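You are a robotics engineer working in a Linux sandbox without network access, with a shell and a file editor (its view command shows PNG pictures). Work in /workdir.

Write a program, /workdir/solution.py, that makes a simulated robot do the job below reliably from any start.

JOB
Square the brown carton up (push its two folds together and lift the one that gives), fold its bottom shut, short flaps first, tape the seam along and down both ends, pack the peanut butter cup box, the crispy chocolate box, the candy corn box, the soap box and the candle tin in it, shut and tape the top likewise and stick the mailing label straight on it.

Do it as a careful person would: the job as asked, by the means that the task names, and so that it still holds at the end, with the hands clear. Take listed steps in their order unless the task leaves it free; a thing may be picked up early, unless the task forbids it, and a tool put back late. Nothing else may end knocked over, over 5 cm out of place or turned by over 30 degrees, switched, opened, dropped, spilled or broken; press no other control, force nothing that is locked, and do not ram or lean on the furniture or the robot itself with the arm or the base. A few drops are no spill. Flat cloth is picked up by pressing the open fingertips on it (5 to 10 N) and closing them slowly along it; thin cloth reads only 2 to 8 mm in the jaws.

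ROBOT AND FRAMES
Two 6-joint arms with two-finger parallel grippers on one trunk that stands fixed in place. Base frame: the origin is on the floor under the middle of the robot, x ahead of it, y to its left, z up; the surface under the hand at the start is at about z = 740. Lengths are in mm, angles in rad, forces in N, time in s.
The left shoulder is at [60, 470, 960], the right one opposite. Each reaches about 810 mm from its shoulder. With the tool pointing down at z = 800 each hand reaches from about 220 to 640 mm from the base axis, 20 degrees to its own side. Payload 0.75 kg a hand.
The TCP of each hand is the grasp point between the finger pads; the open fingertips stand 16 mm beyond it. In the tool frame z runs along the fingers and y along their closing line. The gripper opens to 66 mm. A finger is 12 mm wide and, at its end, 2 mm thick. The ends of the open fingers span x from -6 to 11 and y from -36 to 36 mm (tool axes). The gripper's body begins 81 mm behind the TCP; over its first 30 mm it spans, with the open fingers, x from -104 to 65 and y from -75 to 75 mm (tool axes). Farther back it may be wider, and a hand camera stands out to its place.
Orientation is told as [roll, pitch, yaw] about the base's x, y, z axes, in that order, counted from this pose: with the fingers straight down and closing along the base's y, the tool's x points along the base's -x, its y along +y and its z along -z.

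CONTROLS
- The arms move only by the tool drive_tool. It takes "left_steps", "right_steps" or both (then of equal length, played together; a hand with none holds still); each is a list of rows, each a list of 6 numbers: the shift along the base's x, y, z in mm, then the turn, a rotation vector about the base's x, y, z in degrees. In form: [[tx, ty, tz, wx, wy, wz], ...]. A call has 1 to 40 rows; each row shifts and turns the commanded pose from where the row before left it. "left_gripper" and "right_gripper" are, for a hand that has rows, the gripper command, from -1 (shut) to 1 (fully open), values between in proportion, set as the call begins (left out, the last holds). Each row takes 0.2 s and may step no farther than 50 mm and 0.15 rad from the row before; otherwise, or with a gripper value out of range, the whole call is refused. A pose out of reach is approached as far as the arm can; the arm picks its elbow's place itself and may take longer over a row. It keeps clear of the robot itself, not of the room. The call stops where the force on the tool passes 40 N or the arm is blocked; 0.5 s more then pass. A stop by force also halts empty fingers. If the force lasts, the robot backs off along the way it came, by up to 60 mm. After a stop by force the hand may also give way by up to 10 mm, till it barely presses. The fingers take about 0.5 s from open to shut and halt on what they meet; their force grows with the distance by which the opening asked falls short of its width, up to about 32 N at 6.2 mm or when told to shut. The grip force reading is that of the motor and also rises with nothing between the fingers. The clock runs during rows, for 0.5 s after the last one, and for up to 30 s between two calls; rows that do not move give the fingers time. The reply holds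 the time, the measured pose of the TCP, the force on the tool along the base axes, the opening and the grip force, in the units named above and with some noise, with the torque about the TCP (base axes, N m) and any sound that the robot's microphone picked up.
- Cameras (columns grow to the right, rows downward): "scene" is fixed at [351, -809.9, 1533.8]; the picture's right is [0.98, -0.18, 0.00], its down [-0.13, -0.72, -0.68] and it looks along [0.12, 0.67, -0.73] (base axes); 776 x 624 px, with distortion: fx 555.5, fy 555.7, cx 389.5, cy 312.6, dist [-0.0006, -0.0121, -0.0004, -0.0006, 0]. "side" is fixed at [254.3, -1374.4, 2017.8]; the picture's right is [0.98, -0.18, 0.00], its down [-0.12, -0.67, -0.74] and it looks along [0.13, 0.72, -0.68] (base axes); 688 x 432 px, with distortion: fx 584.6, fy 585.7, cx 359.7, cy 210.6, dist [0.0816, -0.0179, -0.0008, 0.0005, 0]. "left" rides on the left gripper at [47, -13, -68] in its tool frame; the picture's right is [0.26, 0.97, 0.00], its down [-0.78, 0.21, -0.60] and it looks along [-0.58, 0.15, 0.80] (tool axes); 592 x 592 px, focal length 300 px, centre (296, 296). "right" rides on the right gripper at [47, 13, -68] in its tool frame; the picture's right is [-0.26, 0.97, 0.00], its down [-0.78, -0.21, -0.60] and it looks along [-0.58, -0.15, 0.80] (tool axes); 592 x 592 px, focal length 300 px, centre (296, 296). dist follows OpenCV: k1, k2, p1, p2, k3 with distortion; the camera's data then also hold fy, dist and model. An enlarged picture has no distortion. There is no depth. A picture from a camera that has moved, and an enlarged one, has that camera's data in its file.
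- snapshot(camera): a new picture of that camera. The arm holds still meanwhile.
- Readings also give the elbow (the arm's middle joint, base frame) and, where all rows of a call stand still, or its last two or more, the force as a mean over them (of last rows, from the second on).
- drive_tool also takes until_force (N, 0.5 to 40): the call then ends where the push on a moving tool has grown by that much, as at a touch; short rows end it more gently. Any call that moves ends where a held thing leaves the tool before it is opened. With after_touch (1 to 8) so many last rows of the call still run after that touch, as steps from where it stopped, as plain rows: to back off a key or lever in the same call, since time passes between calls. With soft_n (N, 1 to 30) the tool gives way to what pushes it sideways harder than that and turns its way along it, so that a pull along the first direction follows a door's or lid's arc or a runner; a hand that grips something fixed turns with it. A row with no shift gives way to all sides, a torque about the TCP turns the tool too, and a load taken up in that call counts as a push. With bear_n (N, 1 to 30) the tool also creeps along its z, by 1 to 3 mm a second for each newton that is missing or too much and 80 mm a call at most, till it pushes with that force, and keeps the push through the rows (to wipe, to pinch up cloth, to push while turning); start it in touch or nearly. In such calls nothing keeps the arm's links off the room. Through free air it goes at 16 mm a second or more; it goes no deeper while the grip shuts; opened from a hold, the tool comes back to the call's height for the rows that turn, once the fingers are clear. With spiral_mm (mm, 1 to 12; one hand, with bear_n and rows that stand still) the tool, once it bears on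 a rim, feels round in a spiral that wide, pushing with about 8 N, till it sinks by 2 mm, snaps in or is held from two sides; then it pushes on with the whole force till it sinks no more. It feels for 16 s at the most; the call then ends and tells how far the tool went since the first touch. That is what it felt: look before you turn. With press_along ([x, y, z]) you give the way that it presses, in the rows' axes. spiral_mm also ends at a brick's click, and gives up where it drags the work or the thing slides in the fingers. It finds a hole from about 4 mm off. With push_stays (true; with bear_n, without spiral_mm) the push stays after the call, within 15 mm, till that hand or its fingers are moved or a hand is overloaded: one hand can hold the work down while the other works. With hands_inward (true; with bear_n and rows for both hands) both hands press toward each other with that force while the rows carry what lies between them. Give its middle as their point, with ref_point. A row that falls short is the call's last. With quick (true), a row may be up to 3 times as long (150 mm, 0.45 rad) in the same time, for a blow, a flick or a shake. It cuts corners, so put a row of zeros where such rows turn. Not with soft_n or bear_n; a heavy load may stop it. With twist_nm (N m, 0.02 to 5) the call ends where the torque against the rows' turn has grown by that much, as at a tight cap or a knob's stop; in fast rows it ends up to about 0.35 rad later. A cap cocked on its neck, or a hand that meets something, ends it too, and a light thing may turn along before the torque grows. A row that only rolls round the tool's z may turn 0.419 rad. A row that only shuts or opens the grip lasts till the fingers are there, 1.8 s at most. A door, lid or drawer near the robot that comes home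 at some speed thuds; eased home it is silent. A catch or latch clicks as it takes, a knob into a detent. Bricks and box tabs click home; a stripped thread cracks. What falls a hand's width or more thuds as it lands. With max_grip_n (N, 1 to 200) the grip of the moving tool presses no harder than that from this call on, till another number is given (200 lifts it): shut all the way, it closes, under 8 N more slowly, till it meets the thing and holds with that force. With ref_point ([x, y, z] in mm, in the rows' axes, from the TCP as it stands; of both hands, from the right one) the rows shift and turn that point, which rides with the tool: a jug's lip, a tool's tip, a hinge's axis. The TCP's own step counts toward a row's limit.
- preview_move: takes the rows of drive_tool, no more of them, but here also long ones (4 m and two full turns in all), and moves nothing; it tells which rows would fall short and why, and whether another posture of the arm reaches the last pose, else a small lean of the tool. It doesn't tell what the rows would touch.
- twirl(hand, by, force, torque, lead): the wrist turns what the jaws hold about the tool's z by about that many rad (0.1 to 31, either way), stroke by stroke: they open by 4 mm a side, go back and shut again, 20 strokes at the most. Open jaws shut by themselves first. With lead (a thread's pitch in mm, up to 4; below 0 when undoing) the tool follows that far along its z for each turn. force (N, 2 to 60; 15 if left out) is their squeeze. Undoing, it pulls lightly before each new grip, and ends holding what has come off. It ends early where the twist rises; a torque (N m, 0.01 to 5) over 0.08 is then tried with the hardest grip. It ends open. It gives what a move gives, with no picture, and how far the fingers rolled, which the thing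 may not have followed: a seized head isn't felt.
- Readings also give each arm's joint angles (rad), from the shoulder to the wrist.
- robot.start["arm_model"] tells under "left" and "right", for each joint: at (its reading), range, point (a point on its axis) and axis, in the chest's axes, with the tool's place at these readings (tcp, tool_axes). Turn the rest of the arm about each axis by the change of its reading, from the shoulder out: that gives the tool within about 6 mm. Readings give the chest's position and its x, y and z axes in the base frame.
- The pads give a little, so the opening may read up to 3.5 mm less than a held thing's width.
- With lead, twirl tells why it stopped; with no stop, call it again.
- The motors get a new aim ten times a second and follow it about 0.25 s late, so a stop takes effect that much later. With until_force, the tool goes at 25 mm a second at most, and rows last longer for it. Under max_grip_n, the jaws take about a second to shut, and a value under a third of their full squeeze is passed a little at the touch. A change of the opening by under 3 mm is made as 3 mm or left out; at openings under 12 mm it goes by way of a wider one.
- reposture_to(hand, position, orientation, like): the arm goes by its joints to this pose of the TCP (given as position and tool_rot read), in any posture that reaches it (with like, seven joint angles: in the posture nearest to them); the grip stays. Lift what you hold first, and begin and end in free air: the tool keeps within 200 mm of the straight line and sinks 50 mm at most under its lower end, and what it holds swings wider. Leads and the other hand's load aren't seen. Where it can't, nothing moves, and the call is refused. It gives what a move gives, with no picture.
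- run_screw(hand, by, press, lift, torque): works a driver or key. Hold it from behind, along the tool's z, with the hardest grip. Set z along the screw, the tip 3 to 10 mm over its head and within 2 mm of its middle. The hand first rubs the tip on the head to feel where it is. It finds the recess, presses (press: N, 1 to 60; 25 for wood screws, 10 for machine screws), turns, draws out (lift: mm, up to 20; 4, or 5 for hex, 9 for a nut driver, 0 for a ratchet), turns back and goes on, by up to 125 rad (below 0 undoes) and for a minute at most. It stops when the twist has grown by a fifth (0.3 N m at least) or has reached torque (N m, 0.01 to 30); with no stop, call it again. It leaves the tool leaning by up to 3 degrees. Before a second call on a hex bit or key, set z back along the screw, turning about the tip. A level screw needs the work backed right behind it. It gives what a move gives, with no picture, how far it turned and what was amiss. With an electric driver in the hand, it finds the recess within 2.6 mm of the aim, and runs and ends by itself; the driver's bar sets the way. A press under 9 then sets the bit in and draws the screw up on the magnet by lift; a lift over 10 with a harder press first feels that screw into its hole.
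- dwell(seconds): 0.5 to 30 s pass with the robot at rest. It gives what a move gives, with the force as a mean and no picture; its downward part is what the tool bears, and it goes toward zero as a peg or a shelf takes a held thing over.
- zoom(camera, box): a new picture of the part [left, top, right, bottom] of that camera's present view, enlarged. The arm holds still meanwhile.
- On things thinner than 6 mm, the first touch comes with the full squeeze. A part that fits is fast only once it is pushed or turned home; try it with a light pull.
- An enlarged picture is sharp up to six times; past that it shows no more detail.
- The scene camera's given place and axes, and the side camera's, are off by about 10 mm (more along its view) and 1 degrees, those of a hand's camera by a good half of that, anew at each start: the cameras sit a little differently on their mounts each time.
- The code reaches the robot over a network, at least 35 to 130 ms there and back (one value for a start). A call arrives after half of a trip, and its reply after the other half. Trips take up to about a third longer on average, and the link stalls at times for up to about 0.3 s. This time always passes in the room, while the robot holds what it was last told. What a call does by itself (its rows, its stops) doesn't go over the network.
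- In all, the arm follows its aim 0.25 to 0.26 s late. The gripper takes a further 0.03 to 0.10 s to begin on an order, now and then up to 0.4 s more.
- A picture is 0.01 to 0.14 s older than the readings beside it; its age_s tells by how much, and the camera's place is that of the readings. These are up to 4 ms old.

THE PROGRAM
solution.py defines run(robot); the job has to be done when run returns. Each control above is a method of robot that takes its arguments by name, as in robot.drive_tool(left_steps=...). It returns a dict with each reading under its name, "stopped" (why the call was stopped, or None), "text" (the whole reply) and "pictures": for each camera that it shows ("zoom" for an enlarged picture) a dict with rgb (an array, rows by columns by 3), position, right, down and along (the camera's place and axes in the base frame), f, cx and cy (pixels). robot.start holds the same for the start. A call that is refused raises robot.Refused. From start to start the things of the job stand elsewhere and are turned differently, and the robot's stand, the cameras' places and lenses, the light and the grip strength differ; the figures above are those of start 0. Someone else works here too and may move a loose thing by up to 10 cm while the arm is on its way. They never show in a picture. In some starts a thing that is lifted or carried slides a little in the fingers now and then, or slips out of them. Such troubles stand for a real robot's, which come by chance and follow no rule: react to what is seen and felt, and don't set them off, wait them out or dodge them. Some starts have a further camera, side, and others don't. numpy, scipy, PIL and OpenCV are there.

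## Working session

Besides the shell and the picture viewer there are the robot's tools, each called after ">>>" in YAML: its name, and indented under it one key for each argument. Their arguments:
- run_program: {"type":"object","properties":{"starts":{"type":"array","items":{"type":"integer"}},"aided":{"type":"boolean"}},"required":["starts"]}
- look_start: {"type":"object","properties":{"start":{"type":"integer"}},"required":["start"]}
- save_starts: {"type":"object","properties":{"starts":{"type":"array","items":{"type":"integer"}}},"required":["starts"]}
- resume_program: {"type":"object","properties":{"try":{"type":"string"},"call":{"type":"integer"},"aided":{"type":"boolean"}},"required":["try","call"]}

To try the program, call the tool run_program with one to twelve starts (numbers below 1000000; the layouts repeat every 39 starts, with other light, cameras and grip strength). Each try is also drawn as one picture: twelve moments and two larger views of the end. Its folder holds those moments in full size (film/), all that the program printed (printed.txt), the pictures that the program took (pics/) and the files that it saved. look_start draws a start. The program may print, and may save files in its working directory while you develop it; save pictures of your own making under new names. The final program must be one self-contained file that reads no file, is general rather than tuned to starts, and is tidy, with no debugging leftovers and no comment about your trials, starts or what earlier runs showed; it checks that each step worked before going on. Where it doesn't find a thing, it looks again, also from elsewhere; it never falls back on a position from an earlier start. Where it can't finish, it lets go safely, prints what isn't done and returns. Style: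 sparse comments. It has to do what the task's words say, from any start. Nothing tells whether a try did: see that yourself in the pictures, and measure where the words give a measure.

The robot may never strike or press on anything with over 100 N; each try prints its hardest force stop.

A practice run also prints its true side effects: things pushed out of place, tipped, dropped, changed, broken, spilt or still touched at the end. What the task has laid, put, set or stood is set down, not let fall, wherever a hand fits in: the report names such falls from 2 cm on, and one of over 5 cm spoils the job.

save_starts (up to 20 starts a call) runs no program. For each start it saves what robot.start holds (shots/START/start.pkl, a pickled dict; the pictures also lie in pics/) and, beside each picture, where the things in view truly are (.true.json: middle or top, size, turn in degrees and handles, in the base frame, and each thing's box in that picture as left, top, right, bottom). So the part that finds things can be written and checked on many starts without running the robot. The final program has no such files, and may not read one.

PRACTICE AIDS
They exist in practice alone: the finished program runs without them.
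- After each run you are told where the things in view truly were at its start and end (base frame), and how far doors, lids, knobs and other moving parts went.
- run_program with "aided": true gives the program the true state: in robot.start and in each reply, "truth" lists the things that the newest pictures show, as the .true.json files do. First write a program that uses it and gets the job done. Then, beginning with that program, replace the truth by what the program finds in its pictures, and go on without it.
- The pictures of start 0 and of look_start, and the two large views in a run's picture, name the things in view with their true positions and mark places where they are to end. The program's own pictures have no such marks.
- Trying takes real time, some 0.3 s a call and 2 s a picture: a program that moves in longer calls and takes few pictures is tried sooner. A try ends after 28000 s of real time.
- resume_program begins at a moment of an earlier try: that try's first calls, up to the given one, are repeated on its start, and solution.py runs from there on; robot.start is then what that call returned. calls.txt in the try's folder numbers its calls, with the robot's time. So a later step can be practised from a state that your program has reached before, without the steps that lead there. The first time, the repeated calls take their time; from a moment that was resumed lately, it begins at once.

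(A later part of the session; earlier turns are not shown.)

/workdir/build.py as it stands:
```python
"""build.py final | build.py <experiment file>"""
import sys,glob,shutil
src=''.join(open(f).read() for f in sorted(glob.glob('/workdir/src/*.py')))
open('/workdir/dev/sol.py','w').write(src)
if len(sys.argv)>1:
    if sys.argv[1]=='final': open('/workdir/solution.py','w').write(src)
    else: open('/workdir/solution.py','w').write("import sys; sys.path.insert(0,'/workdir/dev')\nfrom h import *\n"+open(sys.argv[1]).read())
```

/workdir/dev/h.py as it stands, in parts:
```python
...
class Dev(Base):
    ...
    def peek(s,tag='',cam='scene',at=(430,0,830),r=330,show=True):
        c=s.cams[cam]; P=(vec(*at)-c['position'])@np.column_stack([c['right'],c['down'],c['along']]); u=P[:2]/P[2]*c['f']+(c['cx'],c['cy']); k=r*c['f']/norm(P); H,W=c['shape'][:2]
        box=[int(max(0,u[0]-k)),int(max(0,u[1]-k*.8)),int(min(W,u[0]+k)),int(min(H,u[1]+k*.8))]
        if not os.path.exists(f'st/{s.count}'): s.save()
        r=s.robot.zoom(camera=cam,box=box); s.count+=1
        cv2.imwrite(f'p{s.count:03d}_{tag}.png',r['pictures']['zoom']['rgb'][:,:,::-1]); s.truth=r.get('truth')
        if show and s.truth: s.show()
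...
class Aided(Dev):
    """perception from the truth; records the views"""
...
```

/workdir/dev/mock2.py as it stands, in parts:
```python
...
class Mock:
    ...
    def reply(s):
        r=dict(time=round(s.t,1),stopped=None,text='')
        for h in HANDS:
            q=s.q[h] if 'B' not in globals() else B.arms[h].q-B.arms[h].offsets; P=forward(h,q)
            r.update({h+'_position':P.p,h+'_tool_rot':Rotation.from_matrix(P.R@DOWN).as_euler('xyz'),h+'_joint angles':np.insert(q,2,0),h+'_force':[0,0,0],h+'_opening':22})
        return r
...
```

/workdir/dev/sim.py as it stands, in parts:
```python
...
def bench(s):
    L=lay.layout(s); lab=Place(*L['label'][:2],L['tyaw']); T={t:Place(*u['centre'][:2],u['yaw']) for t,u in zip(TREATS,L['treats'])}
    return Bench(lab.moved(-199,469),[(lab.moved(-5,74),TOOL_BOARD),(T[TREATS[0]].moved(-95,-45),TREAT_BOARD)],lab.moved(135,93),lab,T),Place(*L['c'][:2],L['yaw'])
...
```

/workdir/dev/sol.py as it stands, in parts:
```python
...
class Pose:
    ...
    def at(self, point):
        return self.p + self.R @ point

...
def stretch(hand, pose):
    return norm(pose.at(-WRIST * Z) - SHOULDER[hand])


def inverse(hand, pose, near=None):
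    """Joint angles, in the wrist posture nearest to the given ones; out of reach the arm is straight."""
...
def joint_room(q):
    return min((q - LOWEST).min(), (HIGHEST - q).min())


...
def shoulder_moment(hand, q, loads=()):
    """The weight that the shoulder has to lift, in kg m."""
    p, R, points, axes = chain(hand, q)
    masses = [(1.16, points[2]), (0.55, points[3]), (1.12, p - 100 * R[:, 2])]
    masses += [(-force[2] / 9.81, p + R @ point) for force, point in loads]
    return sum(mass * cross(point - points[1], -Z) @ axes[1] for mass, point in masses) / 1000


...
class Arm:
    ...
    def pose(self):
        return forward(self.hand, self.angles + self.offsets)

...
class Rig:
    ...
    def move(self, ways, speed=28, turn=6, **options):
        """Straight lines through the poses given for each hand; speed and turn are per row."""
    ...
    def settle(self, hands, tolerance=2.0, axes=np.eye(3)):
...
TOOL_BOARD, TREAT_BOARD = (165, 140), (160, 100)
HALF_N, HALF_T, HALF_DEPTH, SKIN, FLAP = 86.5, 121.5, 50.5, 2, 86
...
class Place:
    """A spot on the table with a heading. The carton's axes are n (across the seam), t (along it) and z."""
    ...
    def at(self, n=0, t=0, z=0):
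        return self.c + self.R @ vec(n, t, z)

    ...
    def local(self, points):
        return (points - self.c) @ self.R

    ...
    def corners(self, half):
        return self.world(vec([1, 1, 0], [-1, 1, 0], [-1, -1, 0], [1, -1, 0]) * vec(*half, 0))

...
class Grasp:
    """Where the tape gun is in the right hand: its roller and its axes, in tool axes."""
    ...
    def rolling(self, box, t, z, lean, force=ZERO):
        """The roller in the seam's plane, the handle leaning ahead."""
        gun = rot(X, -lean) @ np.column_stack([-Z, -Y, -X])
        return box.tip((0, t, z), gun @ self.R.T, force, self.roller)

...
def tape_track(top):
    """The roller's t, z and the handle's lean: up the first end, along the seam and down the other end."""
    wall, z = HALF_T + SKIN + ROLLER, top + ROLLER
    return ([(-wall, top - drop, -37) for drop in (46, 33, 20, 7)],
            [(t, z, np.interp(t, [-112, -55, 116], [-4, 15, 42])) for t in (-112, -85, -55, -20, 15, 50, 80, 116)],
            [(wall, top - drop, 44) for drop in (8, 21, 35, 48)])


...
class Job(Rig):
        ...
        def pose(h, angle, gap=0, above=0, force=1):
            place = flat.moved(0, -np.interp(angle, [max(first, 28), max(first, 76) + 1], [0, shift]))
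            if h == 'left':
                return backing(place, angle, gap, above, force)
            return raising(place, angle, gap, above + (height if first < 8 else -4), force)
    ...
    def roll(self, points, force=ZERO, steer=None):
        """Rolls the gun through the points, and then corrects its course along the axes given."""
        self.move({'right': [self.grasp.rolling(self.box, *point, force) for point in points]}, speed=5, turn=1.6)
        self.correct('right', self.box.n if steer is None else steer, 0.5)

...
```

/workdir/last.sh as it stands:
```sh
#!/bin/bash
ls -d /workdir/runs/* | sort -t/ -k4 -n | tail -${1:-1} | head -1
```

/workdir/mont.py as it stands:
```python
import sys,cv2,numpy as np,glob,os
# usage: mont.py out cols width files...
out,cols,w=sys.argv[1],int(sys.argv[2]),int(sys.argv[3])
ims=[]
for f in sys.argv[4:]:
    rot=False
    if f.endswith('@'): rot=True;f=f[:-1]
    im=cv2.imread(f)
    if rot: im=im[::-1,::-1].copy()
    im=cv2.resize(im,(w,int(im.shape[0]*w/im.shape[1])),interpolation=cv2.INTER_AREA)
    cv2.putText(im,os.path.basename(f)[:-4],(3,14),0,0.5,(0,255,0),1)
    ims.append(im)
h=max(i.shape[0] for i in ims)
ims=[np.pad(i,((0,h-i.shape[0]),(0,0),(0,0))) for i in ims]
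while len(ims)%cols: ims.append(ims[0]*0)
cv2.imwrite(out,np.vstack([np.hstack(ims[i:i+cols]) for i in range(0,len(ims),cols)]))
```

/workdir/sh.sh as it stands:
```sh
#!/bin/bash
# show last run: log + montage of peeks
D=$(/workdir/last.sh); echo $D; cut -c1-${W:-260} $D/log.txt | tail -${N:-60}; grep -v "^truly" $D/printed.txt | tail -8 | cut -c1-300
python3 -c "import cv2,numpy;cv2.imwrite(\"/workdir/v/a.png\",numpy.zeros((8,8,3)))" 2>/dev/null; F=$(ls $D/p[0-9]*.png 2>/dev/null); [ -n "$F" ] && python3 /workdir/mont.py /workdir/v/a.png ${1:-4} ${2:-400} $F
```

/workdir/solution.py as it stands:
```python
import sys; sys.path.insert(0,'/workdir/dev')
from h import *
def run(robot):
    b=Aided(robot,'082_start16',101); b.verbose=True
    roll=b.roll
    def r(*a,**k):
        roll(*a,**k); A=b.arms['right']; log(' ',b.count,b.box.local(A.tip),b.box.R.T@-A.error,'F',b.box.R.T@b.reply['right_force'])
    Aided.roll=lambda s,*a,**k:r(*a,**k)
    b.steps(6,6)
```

```bash
cd /workdir; python3 build.py; time python3 dev/sim.py 16 0 6 14 20 28 35 36 18 13 -v
```

```text
16 t=849 calls=364 pics=75 cpu=6 (439.0, -10.0) turned 0.0 slide(422.0, -2.0) -0.8 up(385.0, 0.0) 0.0 twist(397.2, -66.1) 47.4 twist(385.0, 0.0) 0.0 tip_o(425.0, 18.3) 0.0 up(370.3, 18.3) 2.1 twist(399.1, -65.2) 46.2
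0 t=863 calls=374 pics=76 cpu=7 (444.6, -60.7) turned -16.0 slide(489.1, -60.5) 0.0 up(403.2, -2.0) -4.4 twist(434.5, -100.7) 41.8 twist(403.2, -2.0) -4.4 tip_o(425.0, 52.4) 0.0 up(397.4, 52.4) -5.9 twist(440.7, -104.3) 40.0
6 t=884 calls=383 pics=77 cpu=7 (478.6, -47.9) turned -3.0 slide(505.7, -8.3) 11.5 up(441.9, 2.6) -5.3 twist(438.1, -90.7) 42.0 twist(441.9, 2.6) -5.3 tip_o(491.4, 67.9) 1.2 up(428.6, 88.4) -8.0 twist(437.8, -89.7) 41.4
14 t=845 calls=363 pics=75 cpu=6 (400.3, -34.0) turned 9.0 slide(420.9, -29.0) -1.9 up(391.7, -0.8) -1.4 twist(429.0, -95.0) 42.7 twist(391.7, -0.8) -1.4 tip_o(425.0, 38.2) 0.0 up(385.6, 38.2) -3.5 twist(430.2, -93.8) 41.6
20 t=836 calls=356 pics=73 cpu=6 (468.6, -70.9) turned -3.0 up(389.0, -0.6) -1.0 twist(426.0, -92.0) 43.1 twist(389.0, -0.6) -1.0 tip_o(425.0, 37.6) 0.0 up(388.1, 37.6) -0.9 twist(426.9, -90.3) 42.2
28 t=852 calls=363 pics=75 cpu=7 (371.6, 130.6) turned -7.0 slide(465.6, 143.9) 3.7 up(382.8, 31.9) 2.0 twist(316.3, 25.6) 60.0 twist(382.8, 31.9) 2.0 tip_o(425.6, 35.5) 0.2 up(381.9, 31.9) 2.0 twist(318.6, 27.5) 59.3
35 t=858 calls=363 pics=75 cpu=6 (489.0, 90.0) turned 0.0 slide(425.0, 90.0) 0.0 up(393.9, 0.4) -0.0 twist(379.8, -16.7) 52.1 twist(393.9, 0.4) -0.0 tip_o(425.0, 37.4) 0.0 up(389.3, 37.4) 0.2 twist(382.6, -18.1) 51.1
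36 t=856 calls=364 pics=75 cpu=6 (389.0, 140.0) turned 0.0 slide(468.3, 141.1) 2.6 up(385.4, 30.5) 0.0 twist(317.3, 25.2) 59.9 twist(385.4, 30.5) 0.0 tip_o(425.0, 31.2) -0.1 up(381.5, 30.6) 0.1 twist(319.2, 27.3) 59.3
18 t=898 calls=394 pics=78 cpu=6 (418.8, -10.2) turned 8.0 slide(409.7, 10.3) 1.4 up(385.0, 0.0) 0.0 twist(369.7, -44.8) 51.2 twist(385.0, 0.0) 0.0 tip_o(425.0, 18.3) 0.0 up(370.3, 18.3) 2.1 twist(368.9, -41.8) 50.4
13 t=890 calls=385 pics=77 cpu=6 (456.2, -55.7) turned -10.0 slide(420.8, -17.0) 3.6 up(385.0, 0.0) 0.0 twist(358.5, -36.8) 52.7 twist(385.0, 0.0) 0.0 tip_o(425.0, 18.3) 0.0 up(370.3, 18.3) 2.1 twist(357.9, -34.1) 51.8
bring_nearer@1116:upr l q5 2 18:0.0162 13:-0.122
bring_nearer@1118:upr l q5 2 18:0.0469 13:-0.0912
bring_nearer@1119:upr l q5 2 18:0.0469 13:-0.0912
bring_nearer@1120:upr l q5 2 18:-0.00971 13:-0.148
inspect@830:upr l limit2 4 0:-0.0415 14:-0.0438 6:-0.0438 20:-0.063
inspect@830:upr l reach 4 0:617 14:608 6:608 20:605
label@1173:upr l reach 1 0:599
label@1177:upr l limit2 4 0:-0.006 14:-0.00841 6:-0.00843 20:-0.00921
label@1177:upr l reach 4 0:636 14:624 6:623 20:619
locate@1084:upr l reach 2 18:605 13:605
pick@1099:upr l reach 2 18:605 13:604
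pick@1100:upr l hits carton 1 20:10.2
pick@1106:upr l hits carton 1 20:10.2
pick@1107:upr l hits carton 1 20:10.2
pick@1110:upr l hits carton 1 20:10.2
return_gun@1013:bot g hits carton 2 35:-1.09 36:-1.68
return_gun@1013:bot r hits carton 4 28:11.8 35:10.1 36:6.97 6:2.45
return_gun@1013:upr g hits feeder 2 35:-1.96 6:-2.93
return_gun@1014:bot r hits carton 2 35:10.4 6:-0.779
return_gun@1014:upr r hits carton 1 35:-0.468
return_gun@1016:bot g table 1 13:2.82
return_gun@1016:upr g table 1 13:2.82
return_gun@1020:bot r hits carton 1 35:6.39
return_gun@1020:upr r hits carton 1 35:-1.05
roll_along_wall@1032:bot r M 3 36:155 28:155 35:154
roll_along_wall@1032:bot r reach 4 28:607 36:607 35:606 6:594
roll_along_wall@1032:upr r M 3 36:155 28:155 35:154
roll_along_wall@1034:bot r M 3 28:154 36:154 35:153
roll_along_wall@1034:bot r reach 4 28:604 36:604 35:602 6:590
roll_along_wall@1034:upr r M 3 36:154 28:154 35:153
run_tape@1041:bot g hits feeder 10 6:23.3 35:21.3 14:19.8 28:14.4 16:13.7 18:12.7 0:11.7
run_tape@1041:bot l reach 1 0:590
run_tape@1041:bot r hits carton 1 35:-1.73
run_tape@1041:upr g hits feeder 10 6:30.2 35:29.9 14:27.9 16:22.4 18:20.3 13:19.3 0:17.5
run_tape@1048:bot r M 1 36:151
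run_tape@1048:upr r M 2 36:152 28:152
run_tape@1054:upr l jump 6 28:0.455 36:0.453 13:0.331 35:0.33 18:0.319 16:0.311
run_tape@1058:bot g hits other hand 5 0:0.482 6:0.482 14:0.482 20:0.482 16:-6.47
run_tape@1058:upr g hits other hand 5 0:0.482 20:-1.12 6:-1.12 14:-1.12 16:-6.47
run_tape@1059:bot g hits other hand 4 14:7.88 6:7.88 0:7.88 20:7.88
run_tape@1059:upr g hits other hand 4 0:7.88 14:4.47 20:4.47 6:4.47
run_tape@1060:bot g hits other hand 4 20:10.2 6:10.2 0:10.2 14:10.2
run_tape@1060:bot r reach 3 28:597 36:597 35:596
run_tape@1060:upr g hits other hand 4 0:10.2 20:2.18 14:2.18 6:2.18
run_tape@1061:bot r M 4 36:155 28:155 35:154 6:151
run_tape@1061:bot r reach 10 28:621 36:621 35:619 6:608 0:599 20:599 16:599
run_tape@1061:upr r M 3 36:156 28:156 35:155
run_tape@1061:upr r reach 3 36:598 28:598 35:595
run_tape@1064:bot g hits other hand 4 14:1.12 6:1.12 20:1.12 0:1.12
run_tape@1064:bot r M 2 28:151 36:151
run_tape@1064:upr g hits other hand 1 0:1.12
run_tape@1064:upr r M 3 36:153 28:153 35:152
run_tape@1065:bot g hits other hand 4 6:-1.46 0:-1.46 20:-1.46 14:-1.46
run_tape@1065:upr g hits other hand 1 0:-1.46
run_tape@1065:upr g hits platform 2 28:10.6 36:9.96
run_tape@1067:bot l reach 1 0:593
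run_tape@1067:upr g hits platform 2 28:10.6 36:9.96
run_tape@1068:bot l hits other hand 5 20:5.17 14:5.07 0:4.83 16:4.48 6:4.22
run_tape@1068:bot r hits other hand 5 0:5.32 6:5.01 14:4.95 20:4.8 16:0.552
run_tape@1068:upr g hits platform 2 28:10.6 36:9.96
run_tape@1068:upr l hits other hand 6 0:8.66 16:5.73 6:5.41 20:5.22 14:5.06 35:-4.75
run_tape@1068:upr r hits other hand 6 0:7.75 14:6.9 6:6.88 20:6.66 16:-1.66 35:-5.92
run_tape@1069:bot g hits other hand 5 20:9.98 14:9.9 6:9.82 0:9.68 16:-3.89
run_tape@1069:bot l hits other hand 5 0:15.1 14:14.8 6:13.6 20:13.5 16:-4.86
run_tape@1069:bot r hits other hand 5 0:13.7 6:13.6 14:13.4 20:13.2 16:6.96
run_tape@1069:bot r reach 4 28:610 36:610 35:608 6:596
run_tape@1069:upr g hits other hand 5 20:6.99 14:6.82 6:6.79 0:6.24 16:1.98
run_tape@1069:upr g hits platform 2 28:10.6 36:9.96
run_tape@1069:upr l hits other hand 5 14:16.1 20:15.7 6:12.9 0:9.76 16:-0.231
run_tape@1069:upr r hits other hand 6 16:12.3 20:11.2 0:11 14:11 6:10.8 35:-5.48
square_up@885:fla r reach 2 28:599 36:596
square_up@890:tub l hits pean 1 20:-1.36
square_up@890:tub r reach 2 28:602 36:599
square_up@892:tub r limit2 2 28:-0.0419 36:-0.042
square_up@892:tub r reach 2 28:621 36:621
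square_up@894:tub r limit2 2 28:-0.0495 36:-0.0496
square_up@894:tub r reach 2 28:618 36:618
take_gun@1001:bot r hits carton 1 35:3.44
take_gun@1001:upr r hits carton 1 35:3.67
take_gun@1002:bot r hits carton 1 35:1.14
take_gun@1002:upr r hits carton 1 35:2.72
take_gun@1004:upr r hits carton 1 35:-2.63
take_gun@1009:bot r hits carton 3 35:14 28:1.99 6:1.73
take_gun@1009:upr r hits carton 1 35:4.02
take_gun@994:bot r hits carton 4 35:8.68 28:4.49 6:1.73 36:-1.52
take_gun@996:bot r hits carton 3 35:12.7 28:1.99 6:1.73
take_gun@996:upr r hits carton 1 35:1.25
tip_up@903:on  l hits carton 5 0:-2.33 28:-2.41 14:-2.42 20:-2.43 35:-2.43
tip_up@903:on  r hits carton 1 36:-2.52
tip_up@903:tub l hits carton 2 6:-2.29 13:-2.42
tip_up@904:on  l hits platform 1 6:4.29
tip_up@904:on  r hits platform 1 6:4.29
tip_up@904:tub l hits platform 1 6:4.29
tip_up@905:on  l hits platform 1 6:4.29
tip_up@905:on  r hits platform 1 6:4.29
tip_up@905:tub l hits platform 1 6:4.29
real	1m1.721s
user	1m1.525s
sys	0m0.160s
```

```bash
cd /workdir; cat > /tmp/t1.py <<'E'
import sys; sys.path.insert(0,'/workdir/dev')
from sol import *
np.set_printoptions(precision=1, suppress=True, linewidth=220)
for piv in (4,10):
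  g=Grasp(piv)
  for rim in (927,843):
    a,s,b=tape_track(rim+SKIN)
    tr=[(-152,*a[0][1:]),a[0],a[-1],s[0],s[2],s[4],s[-1],(146,s[0][1]+8,44),b[0],b[-1]]
    for pl in [(398,-17,61),(404,-8,50),(397,-66,47),(380,-17,55),(370,-40,58),(350,-20,60),(380,-20,65)]:
        box=Place(*pl); o=[]
        for p in tr:
            P=g.rolling(box,*p); q=inverse('right',P); o.append(f'{stretch("right",P):.0f}/{shoulder_moment("right",q,g.loads)*100:.0f}/{q[4]:.1f}/{joint_room(q):.1f}')
        print(piv,rim,pl,' '.join(o))
E
python3 /tmp/t1.py; cat runs/083_start16/log.txt | cut -c1-200
```

```text
4 927 (398, -17, 61) 632/162/1.5/0.1 621/162/1.5/0.1 632/159/1.5/0.2 569/138/1.1/0.7 521/121/0.8/1.0 508/118/0.8/1.0 535/130/1.1/0.8 553/135/1.2/0.7 537/134/1.1/0.7 522/134/1.1/0.7
4 927 (404, -8, 50) 572/152/1.2/0.5 563/149/1.1/0.5 575/149/1.2/0.5 543/129/0.9/0.9 528/123/0.8/1.0 542/129/1.0/0.9 601/152/1.4/0.4 624/154/1.5/0.2 608/157/1.5/0.2 595/156/1.3/0.3
4 927 (397, -66, 47) 538/140/1.2/0.6 528/137/1.1/0.7 541/136/1.2/0.7 506/114/0.9/1.1 487/107/0.8/1.1 502/113/0.9/1.0 563/136/1.3/0.7 588/144/1.4/0.5 570/142/1.4/0.6 556/142/1.3/0.6
4 927 (380, -17, 55) 579/153/1.3/0.4 569/150/1.2/0.5 581/150/1.3/0.5 537/126/0.9/0.9 510/117/0.8/1.0 516/119/0.9/1.0 566/139/1.3/0.6 589/146/1.4/0.5 572/144/1.3/0.6 558/144/1.2/0.6
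4 927 (370, -40, 58) 583/153/1.3/0.4 572/150/1.3/0.5 584/150/1.4/0.5 529/122/0.9/0.9 491/109/0.7/1.1 489/109/0.8/1.1 531/126/1.2/0.8 552/132/1.3/0.7 534/131/1.2/0.7 520/131/1.2/0.7
4 927 (350, -20, 60) 581/153/1.3/0.4 570/149/1.3/0.5 582/149/1.3/0.5 530/123/0.9/0.9 495/111/0.7/1.1 495/112/0.9/1.1 539/129/1.2/0.8 561/136/1.3/0.7 544/134/1.2/0.7 529/134/1.2/0.7
4 927 (380, -20, 65) 639/161/1.5/0.1 627/161/1.5/0.1 638/158/1.5/0.2 567/137/1.1/0.8 512/118/0.8/1.0 493/112/0.7/1.1 512/122/1.0/0.9 529/126/1.1/0.8 512/125/1.1/0.8 497/126/1.0/0.8
4 843 (398, -17, 61) 617/166/1.4/0.0 606/166/1.4/0.0 611/165/1.4/0.1 530/138/0.8/0.8 478/122/0.5/1.0 467/119/0.6/1.0 503/131/1.0/0.7 522/136/1.1/0.7 509/135/1.0/0.7 501/137/1.0/0.6
4 843 (404, -8, 50) 555/153/1.1/0.4 545/151/1.0/0.4 552/150/1.1/0.5 502/129/0.6/0.9 486/124/0.6/0.9 504/129/0.8/0.8 573/151/1.2/0.5 597/158/1.4/0.3 583/156/1.3/0.3 576/156/1.2/0.3
4 843 (397, -66, 47) 520/142/1.1/0.5 509/139/1.0/0.6 516/138/1.1/0.6 461/115/0.6/1.0 441/108/0.5/1.1 460/114/0.8/1.0 533/137/1.2/0.6 558/144/1.3/0.5 544/142/1.2/0.5 536/143/1.2/0.5
4 843 (380, -17, 55) 562/154/1.1/0.4 552/151/1.1/0.4 558/151/1.2/0.4 496/127/0.7/0.9 467/117/0.5/1.0 476/120/0.7/0.9 536/140/1.1/0.6 559/146/1.2/0.5 546/144/1.2/0.5 538/145/1.1/0.5
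4 843 (370, -40, 58) 566/154/1.2/0.3 555/151/1.2/0.4 561/150/1.2/0.4 487/123/0.7/0.9 446/110/0.5/1.1 446/111/0.6/1.0 498/128/1.1/0.8 521/133/1.2/0.7 507/133/1.1/0.7 498/134/1.1/0.6
4 843 (350, -20, 60) 564/154/1.2/0.3 553/151/1.2/0.4 559/150/1.2/0.4 488/123/0.7/0.9 450/112/0.5/1.1 453/113/0.7/1.0 508/131/1.1/0.7 530/136/1.2/0.6 517/136/1.1/0.6 508/137/1.1/0.6
4 843 (380, -20, 65) 623/165/1.4/0.0 611/166/1.4/0.0 617/164/1.5/0.1 528/136/0.8/0.8 468/119/0.5/1.0 450/114/0.5/1.0 478/124/0.9/0.8 497/128/1.0/0.8 483/128/1.0/0.8 474/129/0.9/0.7
10 927 (398, -17, 61) 652/160/1.6/0.2 641/160/1.6/0.2 652/157/1.6/0.2 588/142/1.3/0.6 541/125/0.9/0.9 529/122/1.0/0.9 556/134/1.2/0.7 574/139/1.4/0.6 557/138/1.3/0.7 543/138/1.2/0.6
10 927 (404, -8, 50) 592/156/1.4/0.4 583/153/1.3/0.4 595/153/1.4/0.4 564/133/1.1/0.8 548/127/1.0/0.9 563/133/1.2/0.8 622/152/1.6/0.2 645/152/1.6/0.2 628/155/1.6/0.2 615/158/1.5/0.2
10 927 (397, -66, 47) 558/143/1.3/0.6 548/140/1.3/0.6 561/140/1.3/0.6 526/117/1.0/1.0 508/110/0.9/1.1 523/116/1.1/1.0 584/141/1.5/0.6 608/149/1.7/0.2 591/146/1.5/0.5 577/146/1.4/0.5
10 927 (380, -17, 55) 599/157/1.4/0.3 588/154/1.4/0.4 601/155/1.5/0.3 557/130/1.1/0.8 531/120/1.0/1.0 537/123/1.1/0.9 587/144/1.4/0.5 609/151/1.6/0.2 592/148/1.5/0.4 578/148/1.4/0.5
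10 927 (370, -40, 58) 602/158/1.5/0.2 591/154/1.4/0.4 604/155/1.6/0.3 549/126/1.1/0.9 511/112/0.9/1.1 509/113/1.0/1.0 551/130/1.3/0.7 573/137/1.4/0.6 555/135/1.3/0.7 540/135/1.3/0.7
10 927 (350, -20, 60) 600/157/1.5/0.3 590/153/1.4/0.4 602/154/1.5/0.3 550/126/1.1/0.9 515/114/0.9/1.0 516/115/1.0/1.0 560/134/1.3/0.7 582/140/1.5/0.6 564/138/1.4/0.6 550/138/1.3/0.6
10 927 (380, -20, 65) 657/159/1.6/0.1 646/159/1.6/0.2 657/156/1.6/0.2 586/141/1.3/0.7 531/121/0.9/1.0 513/116/0.9/1.0 533/126/1.2/0.8 550/131/1.3/0.8 533/129/1.2/0.8 517/130/1.1/0.8
10 843 (398, -17, 61) 635/164/1.5/0.0 624/164/1.5/0.0 630/163/1.5/0.1 548/140/1.0/0.7 497/125/0.7/0.9 487/122/0.7/0.9 523/135/1.1/0.7 543/139/1.2/0.6 529/139/1.1/0.6 520/140/1.1/0.6
10 843 (404, -8, 50) 574/156/1.2/0.3 564/154/1.2/0.4 571/153/1.2/0.4 522/132/0.8/0.8 505/127/0.7/0.9 524/133/0.9/0.8 593/155/1.4/0.3 617/159/1.5/0.2 603/160/1.5/0.2 595/160/1.4/0.2
10 843 (397, -66, 47) 538/145/1.2/0.5 528/142/1.1/0.5 536/141/1.2/0.6 481/117/0.8/1.0 461/111/0.7/1.1 480/117/0.9/1.0 553/141/1.3/0.6 579/148/1.4/0.4 564/146/1.4/0.5 556/147/1.3/0.4
10 843 (380, -17, 55) 580/157/1.3/0.3 570/154/1.2/0.3 577/154/1.3/0.4 515/129/0.8/0.9 486/120/0.7/1.0 496/124/0.9/0.9 557/143/1.3/0.6 580/150/1.4/0.4 566/148/1.3/0.5 558/149/1.2/0.4
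10 843 (370, -40, 58) 584/157/1.3/0.3 573/154/1.3/0.3 580/154/1.4/0.4 506/126/0.8/0.9 465/113/0.6/1.0 466/114/0.8/1.0 519/131/1.2/0.7 541/137/1.3/0.6 527/136/1.2/0.6 518/137/1.2/0.6
10 843 (350, -20, 60) 582/157/1.3/0.3 571/154/1.3/0.3 578/153/1.3/0.4 507/126/0.8/0.9 469/114/0.6/1.0 473/116/0.8/1.0 528/134/1.2/0.7 551/140/1.3/0.6 537/139/1.2/0.6 528/140/1.2/0.5
10 843 (380, -20, 65) 641/163/1.5/0.0 629/164/1.5/0.0 636/162/1.5/0.1 546/139/1.0/0.7 487/121/0.6/1.0 469/117/0.7/1.0 499/127/1.0/0.8 517/131/1.1/0.7 504/131/1.1/0.7 494/132/1.0/0.7
--- 6 tape call 101 t=206.8
  grasp [-10.8   3.3  -2. ] [-0.   0.3 -0.   0.   0.6  0.   0.2 -0.1] 21.8
  124 [  -2.  -136.9  880.9] [-2.   1.1 -2.1] F [10.2 -7.2 -3.6]
  125 [  -0.  -136.1  883.7] [-0.  -0.1  0.7] F [ 1.5 -5.6 -6.3]
  126 [   0.5 -135.2  895.3] [ 0.5  0.8 -0.7] F [-8.7  2.3 -6.4]
  127 [   1.  -135.7  909.1] [1.  0.3 0.1] F [-9.   2.4 -7. ]
  128 [  -0.6 -135.4  921. ] [-0.6  0.6 -1. ] F [-7.8  1.1 -7.3]
  129 [  -1.5 -113.9  949.9] [-1.5  0.1 -0.6] F [10.3 -4.1  0. ]
  heard 130 rip
  130 [  -0.3 -117.2  941.3] [-0.3 -5.2 -0.2] F [ 7.4 -3.   5.8]
  heard 131 rip
  131 [  1.2 -91.5 941.7] [ 1.2 -6.5  0.2] F [ 5.3 -1.6  6.5]
  heard 132 rip
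  132 [ -2.3 -60.  942.7] [-2.3 -5.   1.2] F [-0.2 -0.8  6. ]
  heard 134 rip, rip
  134 [  0.4 -26.8 942.1] [ 0.4 -6.8  0.6] F [-6.1 -2.1 -0.5]
  heard 135 rip, rip
  135 [ -0.2   8.1 942.6] [-0.2 -6.9  1.1] F [-7.1 -2.4  0.5]
  heard 136 rip
  136 [  1.3  44.3 942.6] [ 1.3 -5.7  1.1] F [-6.4 -3.7 -0.3]
  heard 137 rip, rip
  137 [  0.8  73.5 942.5] [ 0.8 -6.5  1. ] F [1.4 1.2 3.7]
TROUBLE the right hand cannot reach [ 281.  113. 1108.]
[139]  t=286.3 | l [462.7  17.4 931.6] e[-3.1 -0.9  2.6] r0.7 F[-1.9  3.1 12.1] o65.5 | r [348.   40.6 941.3] e[ 7.5 -5.3 -0.2] r0.3 F[ 0.8 -3.5  0.9] o21.8
      C [345.0, -71.0, 876.0] y-40.0 t90, back B=90, back T=1, back wall=92, front B=90, left B=95, right B=94, right wall=88
```

```bash
cd /workdir; cat > /tmp/t2.py <<'E'
import sys; sys.path.insert(0,'/workdir/dev')
from sim import *
for s in range(39):
    B,f=bench(s)
    print(s,'label',B.label,'edge',B.edge,'toolb corners',B.boards[0][0].corners(TOOL_BOARD)[:2,:2].ravel(),'gun',B.gun.c[:2])
E
python3 /tmp/t2.py; python3 dev/lay.py >/dev/null
```

```text
0 label (465.0, -544.0) turned -6.0 edge (316.1, -56.8) turned -6.0 toolb corners [ 646.5 -347.9  318.3 -313.4] gun [ 609.  -465.6]
1 label (441.0, -427.0) turned -1.0 edge (250.2, 45.4) turned -1.0 toolb corners [ 604.7 -215.8  274.8 -210.1] gun [ 577.6 -336.4]
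2 label (490.0, -537.0) turned 11.0 edge (205.2, -114.6) turned 11.0 toolb corners [ 606.2 -296.4  282.3 -359.4] gun [ 604.8 -419.9]
3 label (482.0, -419.0) turned 2.0 edge (266.8, 42.8) turned 2.0 toolb corners [ 634.4 -199.5  304.6 -211.1] gun [ 613.7 -321.3]
4 label (414.0, -419.0) turned 0.0 edge (215.0, 50.0) turned 0.0 toolb corners [ 574. -205.  244. -205.] gun [ 549. -326.]
5 label (414.0, -385.0) turned -3.0 edge (239.8, 93.8) turned -3.0 toolb corners [ 585.  -179.7  255.4 -162.4] gun [ 553.7 -299.2]
6 label (503.0, -470.0) turned -8.0 edge (371.2, 22.1) turned -8.0 toolb corners [ 691.2 -280.4  364.4 -234.4] gun [ 649.6 -396.7]
7 label (452.0, -493.0) turned 4.0 edge (220.8, -39.0) turned 4.0 toolb corners [ 596.7 -268.4  267.5 -291.4] gun [ 580.2 -390.8]
8 label (418.0, -412.0) turned -5.0 edge (260.6, 72.6) turned -5.0 toolb corners [ 596.  -212.8  267.3 -184. ] gun [ 560.6 -331.1]
9 label (502.0, -467.0) turned 17.0 edge (174.6, -76.7) turned 17.0 toolb corners [ 592.4 -215.6  276.9 -312.1] gun [ 603.9 -338.6]
10 label (477.0, -487.0) turned 2.0 edge (261.8, -25.2) turned 2.0 toolb corners [ 629.4 -267.5  299.6 -279.1] gun [ 608.7 -389.3]
11 label (449.0, -497.0) turned -3.0 edge (274.8, -18.2) turned -3.0 toolb corners [ 620.  -291.7  290.4 -274.4] gun [ 588.7 -411.2]
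12 label (399.0, -413.0) turned -12.0 edge (301.9, 87.1) turned -12.0 toolb corners [ 600.  -236.9  277.2 -168.3] gun [ 550.4 -350.1]
13 label (476.0, -486.0) turned 8.0 edge (213.7, -49.3) turned 8.0 toolb corners [ 604.7 -251.8  277.9 -297.7] gun [ 596.7 -375.1]
14 label (462.0, -483.0) turned -5.0 edge (304.6, 1.6) turned -5.0 toolb corners [ 640.  -283.8  311.3 -255. ] gun [ 604.6 -402.1]
15 label (474.0, -415.0) turned 8.0 edge (211.7, 21.7) turned 8.0 toolb corners [ 602.7 -180.8  275.9 -226.7] gun [ 594.7 -304.1]
16 label (464.0, -469.0) turned 0.0 edge (265.0, 0.0) turned 0.0 toolb corners [ 624. -255.  294. -255.] gun [ 599. -376.]
17 label (414.0, -469.0) turned 0.0 edge (215.0, 0.0) turned 0.0 toolb corners [ 574. -255.  244. -255.] gun [ 549. -376.]
18 label (466.0, -459.0) turned 5.0 edge (226.9, -9.1) turned 5.0 toolb corners [ 606.7 -231.9  278.  -260.6] gun [ 592.4 -354.6]
19 label (454.0, -432.0) turned 9.0 edge (184.1, 0.1) turned 9.0 toolb corners [ 578.6 -195.6  252.6 -247.2] gun [ 572.8 -319. ]
20 label (452.0, -552.0) turned -5.0 edge (294.6, -67.4) turned -5.0 toolb corners [ 630.  -352.8  301.3 -324. ] gun [ 594.6 -471.1]
21 label (407.0, -433.0) turned -8.0 edge (275.2, 59.1) turned -8.0 toolb corners [ 595.2 -243.4  268.4 -197.4] gun [ 553.6 -359.7]
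22 label (433.0, -428.0) turned 1.0 edge (225.8, 37.5) turned 1.0 toolb corners [ 589.2 -211.2  259.3 -217. ] gun [ 566.4 -332.7]
23 label (465.0, -461.0) turned 2.0 edge (249.8, 0.8) turned 2.0 toolb corners [ 617.4 -241.5  287.6 -253.1] gun [ 596.7 -363.3]
24 label (464.0, -469.0) turned 0.0 edge (265.0, 0.0) turned 0.0 toolb corners [ 624. -255.  294. -255.] gun [ 599. -376.]
25 label (444.0, -474.0) turned -3.0 edge (269.8, 4.8) turned -3.0 toolb corners [ 615.  -268.7  285.4 -251.4] gun [ 583.7 -388.2]
26 label (407.0, -358.0) turned -4.0 edge (241.2, 123.7) turned -4.0 toolb corners [ 581.5 -155.7  252.3 -132.7] gun [ 548.2 -274.6]
27 label (479.0, -468.0) turned 8.0 edge (216.7, -31.3) turned 8.0 toolb corners [ 607.7 -233.8  280.9 -279.7] gun [ 599.7 -357.1]
28 label (435.0, -316.0) turned 2.0 edge (219.8, 145.8) turned 2.0 toolb corners [ 587.4  -96.5  257.6 -108.1] gun [ 566.7 -218.3]
29 label (464.0, -469.0) turned 0.0 edge (265.0, 0.0) turned 0.0 toolb corners [ 624. -255.  294. -255.] gun [ 599. -376.]
30 label (464.0, -469.0) turned 0.0 edge (265.0, 0.0) turned 0.0 toolb corners [ 624. -255.  294. -255.] gun [ 599. -376.]
31 label (458.0, -446.0) turned 2.0 edge (242.8, 15.8) turned 2.0 toolb corners [ 610.4 -226.5  280.6 -238.1] gun [ 589.7 -348.3]
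32 label (424.0, -491.0) turned -2.0 edge (241.5, -15.3) turned -2.0 toolb corners [ 591.4 -282.7  261.6 -271.2] gun [ 562.2 -402.8]
33 label (400.0, -462.0) turned -11.0 edge (294.1, 36.4) turned -11.0 toolb corners [ 597.9 -282.5  274.  -219.5] gun [ 550.3 -396.5]
34 label (448.0, -359.0) turned 10.0 edge (170.6, 68.3) turned 10.0 toolb corners [ 568.4 -120.5  243.4 -177.8] gun [ 564.8 -244. ]
35 label (514.0, -369.0) turned 0.0 edge (315.0, 100.0) turned 0.0 toolb corners [ 674. -155.  344. -155.] gun [ 649. -276.]
36 label (414.0, -319.0) turned 0.0 edge (215.0, 150.0) turned 0.0 toolb corners [ 574. -105.  244. -105.] gun [ 549. -226.]
37 label (414.0, -419.0) turned 0.0 edge (215.0, 50.0) turned 0.0 toolb corners [ 574. -205.  244. -205.] gun [ 549. -326.]
38 label (471.0, -473.0) turned 6.0 edge (224.1, -27.4) turned 6.0 toolb corners [ 607.8 -243.4  279.6 -277.9] gun [ 595.5 -366.4]
```

View /workdir/v/a.png

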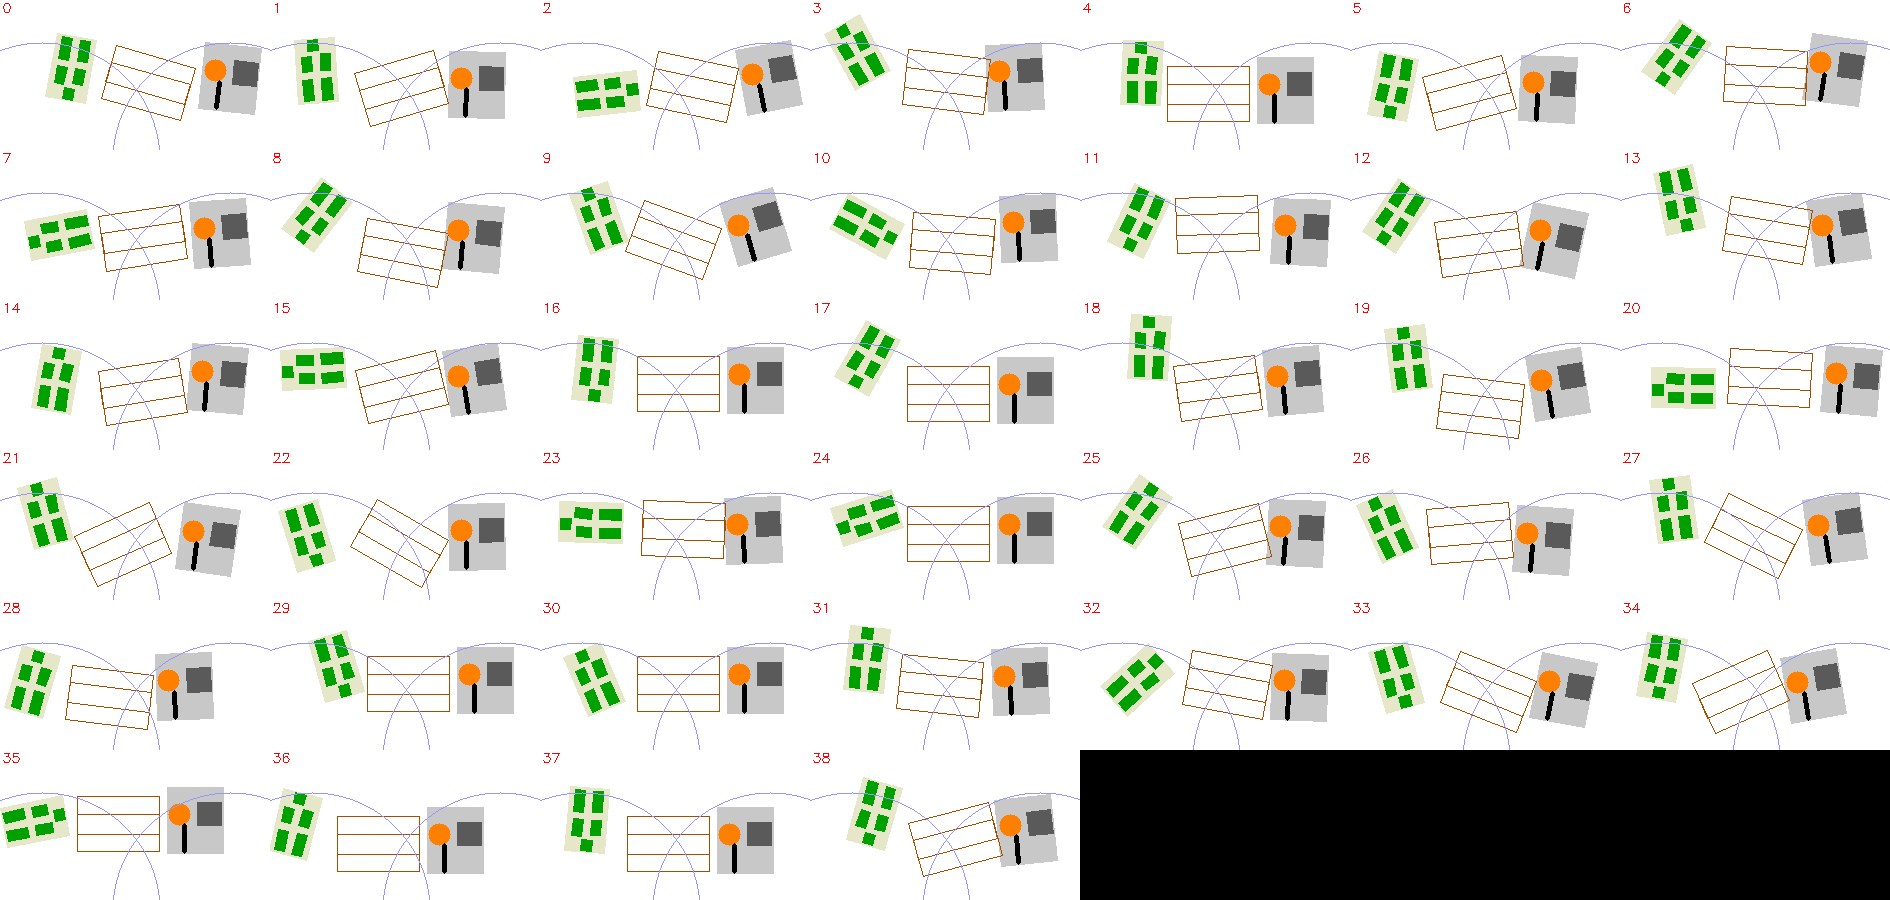

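```bash
cd /workdir; sed -n 105,130p runs/083_start16/calls.txt | cut -c1-160; ls runs/083_start16/st | sort -n | tr '\n' ' '; grep -n "phi\|heard" runs/051_start16/log.txt | head -40; ls exp
```

```text
105 216.3 s drive_tool
106 216.5 s snapshot
107 217.5 s drive_tool
108 219.5 s drive_tool
109 220.3 s drive_tool
110 221.2 s drive_tool
111 223.2 s drive_tool
112 227.1 s drive_tool
113 235.8 s drive_tool
114 238.4 s drive_tool
115 238.6 s snapshot
116 238.7 s snapshot
117 240.8 s drive_tool
118 241.9 s drive_tool
119 242.8 s drive_tool
120 243.7 s drive_tool
121 245.9 s drive_tool
122 247.8 s drive_tool
123 248.7 s drive_tool
124 250.0 s drive_tool
125 250.8 s drive_tool
126 252.1 s drive_tool
127 253.4 s drive_tool
128 254.6 s drive_tool
129 260.6 s drive_tool
130 261.9 s drive_tool
101 102 103 104 105 106 107 108 109 110 111 112 113 114 115 116 117 118 119 120 121 122 123 124 125 126 127 128 129 130 131 132 133 134 135 136 137 138 139 2:[475]  t,n,z [-154.4   -1.9  783.3] phi -26.7 felt [-0.5  1.3  1.2] read [ 7.4 -7.5 -3.8] trim [-6.6 -5.2  7.7] 21.8 
3:[476] near t,n,z [-158.8   -0.4  780.3] phi -26.6 felt [0.2 0.  1.6] read [ 5.8 -4.8 -4.3] trim [-10.5  -3.9   4.7] 21.8 
4:[477] 2N t,n,z [-136.1   -2.9  756.4] phi -30.3 felt [-4.6  0.5  4.4] read [-28.8  23.4  -5.7] trim [-10.5  -1.9  20.6] 21.8 rip
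5:[478]  t,n,z [-126.3    0.1  796.9] phi -29.3 felt [-4.   3.1  2.2] read [-8.   3.9 -8.9] trim [-10.5  -1.9  24.8] 22.5 rip
e1.py
e2.py
e3.py
full.py
```

```bash
cd /workdir; cat > exp/e1.py <<'E'
def run(robot):
    b=Aided(robot,'083_start16',121); b.verbose=True; A=b.arms['right']; box=b.box; top=b.rim+SKIN
    def st(tag):
        G=box.R.T@A.pose.R@b.grasp.R
        log(' ',tag,b.count,box.local(A.tip),box.R.T@-A.error,'lean %.1f'%np.degrees(np.arctan2(-G[1,0],-G[2,0])),'F',box.R.T@b.reply['right_force'])
    for lean,f in ((-28,2.5),(-28,4),(-28,5.5),(-33,4),(-37,4)):
        log('===',lean,f); b.heard=''
        b.move({'right': b.grasp.rolling(box,-152,top-46,lean)},speed=10,turn=3)
        b.settle(['right'],3); A.trim=A.trim-box.t*(box.t@A.trim)
        b.roll([(-138,top-46,lean)],steer=[box.n,Z]); st('near')
        for d in (46,33,20,7):
            b.roll([(-136,top-d,lean)],f*Y,[box.n,Z]); st(d)
        b.move({'right': b.grasp.rolling(box,-152,top-7,lean)},speed=10,turn=3)
        b.peek('a',at=box.at(0,-120,900),r=150)
        if 'rip' in b.heard: break
E
python3 build.py exp/e1.py
```

```text
(no output)
```

>>> resume_program:
  try: "083_start16"
  call: 121
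  aided: true

```text
start 16: the program ran to its end; ended at 265 s after 17 calls; force stops 0; side effects: parcel gun is still touched; parcel back bottom is still touched; parcel front bottom is still touched; picture: runs/084_start16/film.png
truly, at the start (base frame, mm): brown carton middle [439.0, 75.0, 742.0], turned -90.0 degrees; peanut butter cup box middle [611.0, 437.0, 760.0], turned -6.0 degrees; brown carton inside top [394.0, 75.0, 828.0], turned -90.0 degrees; crispy chocolate box middle [601.0, 345.0, 759.0], turned -4.0 degrees; candy corn box middle [477.0, 452.0, 761.0], turned -9.0 degrees; soap box middle [472.0, 359.0, 761.0], turned -6.0 degrees; candle tin middle [384.0, 408.0, 764.0], turned -96.0 degrees; mailing label middle [464.0, -469.0, 821.0], turned -90.0 degrees; brown carton back bottom flap middle [345.0, -95.0, 752.0], turned to 0.0 degrees (shut 90.0, open 0.0); brown carton front bottom flap middle [345.0, 75.0, 742.0], turned to 0.0 degrees (shut 90.0, open 0.0); brown carton left bottom flap middle [349.0, 110.0, 749.0], turned to 0.0 degrees (shut 90.0, open 0.0); brown carton back wall middle [439.0, -95.0, 752.0], turned to 178.0 degrees (shut 90.0, open 0.0); brown carton right bottom flap middle [349.0, -130.0, 745.0], turned to -0.0 degrees (shut 90.0, open 0.0); brown carton left wall middle [439.0, 110.0, 749.0], turned to 2.0 degrees (shut 90.0, open 0.0); brown carton right wall middle [439.0, -130.0, 745.0], turned to 2.0 degrees (shut 90.0, open 0.0); brown carton back top flap middle [533.0, -95.0, 752.0], turned to 0.0 degrees (shut 90.0, open 0.0)
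truly, at the end (base frame, mm): brown carton middle [345.0, -71.0, 876.0], turned -40.0 degrees; peanut butter cup box middle [611.0, 437.0, 760.0], turned -6.0 degrees; brown carton inside top [401.0, -5.0, 921.0], turned -40.0 degrees; crispy chocolate box middle [601.0, 345.0, 759.0], turned -4.0 degrees; candy corn box middle [477.0, 452.0, 761.0], turned -9.0 degrees; soap box middle [472.0, 359.0, 761.0], turned -6.0 degrees; candle tin middle [384.0, 408.0, 764.0], turned -96.0 degrees; mailing label middle [464.0, -469.0, 821.0], turned -90.0 degrees; brown carton left bottom flap middle [343.0, 43.0, 919.0], turned to 94.9 degrees (shut 90.0, open 0.0); black tape gun middle [605.0, -180.0, 1021.0], turned 140.0 degrees; brown carton left wall middle [311.0, 72.0, 876.0], turned to 87.7 degrees (shut 90.0, open 0.0); brown carton front bottom flap middle [373.0, -38.0, 927.0], turned to 90.4 degrees (shut 90.0, open 0.0); brown carton back bottom flap middle [435.0, 24.0, 927.0], turned to 90.1 degrees (shut 90.0, open 0.0); brown carton back wall middle [463.0, 57.0, 876.0], turned to 92.3 degrees (shut 90.0, open 0.0); brown carton right bottom flap middle [465.0, -57.0, 920.0], turned to 93.9 degrees (shut 90.0, open 0.0); brown carton left top flap middle [311.0, 72.0, 786.0], turned to -0.0 degrees (shut 90.0, open 0.0)
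truly, parts that move: brown carton back bottom flap turns from 90 (shut) to 0 (open) degrees: 0 at the start, 0 to 90.1 on the way, 90.1 at the end; brown carton front bottom flap turns from 90 (shut) to 0 (open) degrees: 0 at the start, 0 to 90.4 on the way, 90.4 at the end; brown carton left bottom flap turns from 90 (shut) to 0 (open) degrees: 0 at the start, 0 to 94.9 on the way, 94.9 at the end; brown carton back wall turns from 90 (shut) to 0 (open) degrees: 178 at the start, 92.3 to 178 on the way, 92.3 at the end; brown carton right bottom flap turns from 90 (shut) to 0 (open) degrees: -0 at the start, -0 to 93.9 on the way, 93.9 at the end; brown carton left wall turns from 90 (shut) to 0 (open) degrees: 2 at the start, 2 to 87.7 on the way, 87.7 at the end; brown carton right wall turns from 90 (shut) to 0 (open) degrees: 2 at the start, 2 to 87.7 on the way, 87.7 at the end; brown carton back top flap turns from 90 (shut) to 0 (open) degrees: 0 at the start, 0 to 0.2 on the way, 0.2 at the end
```

```bash
cd /workdir; N=90 W=200 ./sh.sh 3 500
```

```text
/workdir/runs/084_start16
=== -28 2.5
  near 124 [  -2.  -136.8  881. ] [-2.   1.2 -2. ] lean -28.1 F [10.  -5.9 -3.1]
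  46 125 [  -2.  -136.1  881.4] [-2.  -0.1 -1.6] lean -28.4 F [ 8.2 -9.2 -2.8]
  33 126 [   1.6 -136.5  897.1] [ 1.6 -0.5  1.1] lean -28.2 F [-8.1  2.6 -8.1]
  20 127 [   0.9 -135.7  908.9] [ 0.9  0.3 -0.1] lean -28.2 F [-8.4  2.  -7.6]
  7 128 [  -1.6 -135.4  921.2] [-1.6  0.6 -0.8] lean -28.0 F [-7.9  2.5 -8.2]
      C [345.0, -71.0, 877.0] y-40.0 t90, back B=90, back wall=92, front B=90, left B=95, left T=-0, left wall=88, right B=94
=== -28 4
  near 132 [   0.4 -135.6  884.6] [0.4 2.4 1.6] lean -28.8 F [10.3 -7.  -2.9]
  heard 133 rip
  46 133 [   2.1 -134.3  884.4] [2.1 1.7 1.4] lean -28.5 F [ 6.  -9.1 -3.2]
  heard 134 rip
  33 134 [  -0.8 -132.7  895.9] [-0.8  3.3 -0.1] lean -28.7 F [-8.9  1.  -8.1]
  20 135 [  -0.1 -133.3  908.9] [-0.1  2.7 -0.1] lean -28.6 F [-10.    1.5  -6.7]
  heard 136 rip
  7 136 [  -1.8 -132.6  921.3] [-1.8  3.4 -0.7] lean -28.7 F [-9.1  0.2 -8. ]
      C [345.0, -71.0, 876.0] y-40.0 t90, back B=90, back wall=92, front B=90, left B=95, left T=-0, left wall=88, right B=94
```

```bash
cd /workdir; sed -i 's/for lean,f in .*/for lean,f in ((-12,5),(-17,5),(-21,5),(-25,5)):/' exp/e1.py; python3 build.py exp/e1.py
```

```text
(no output)
```

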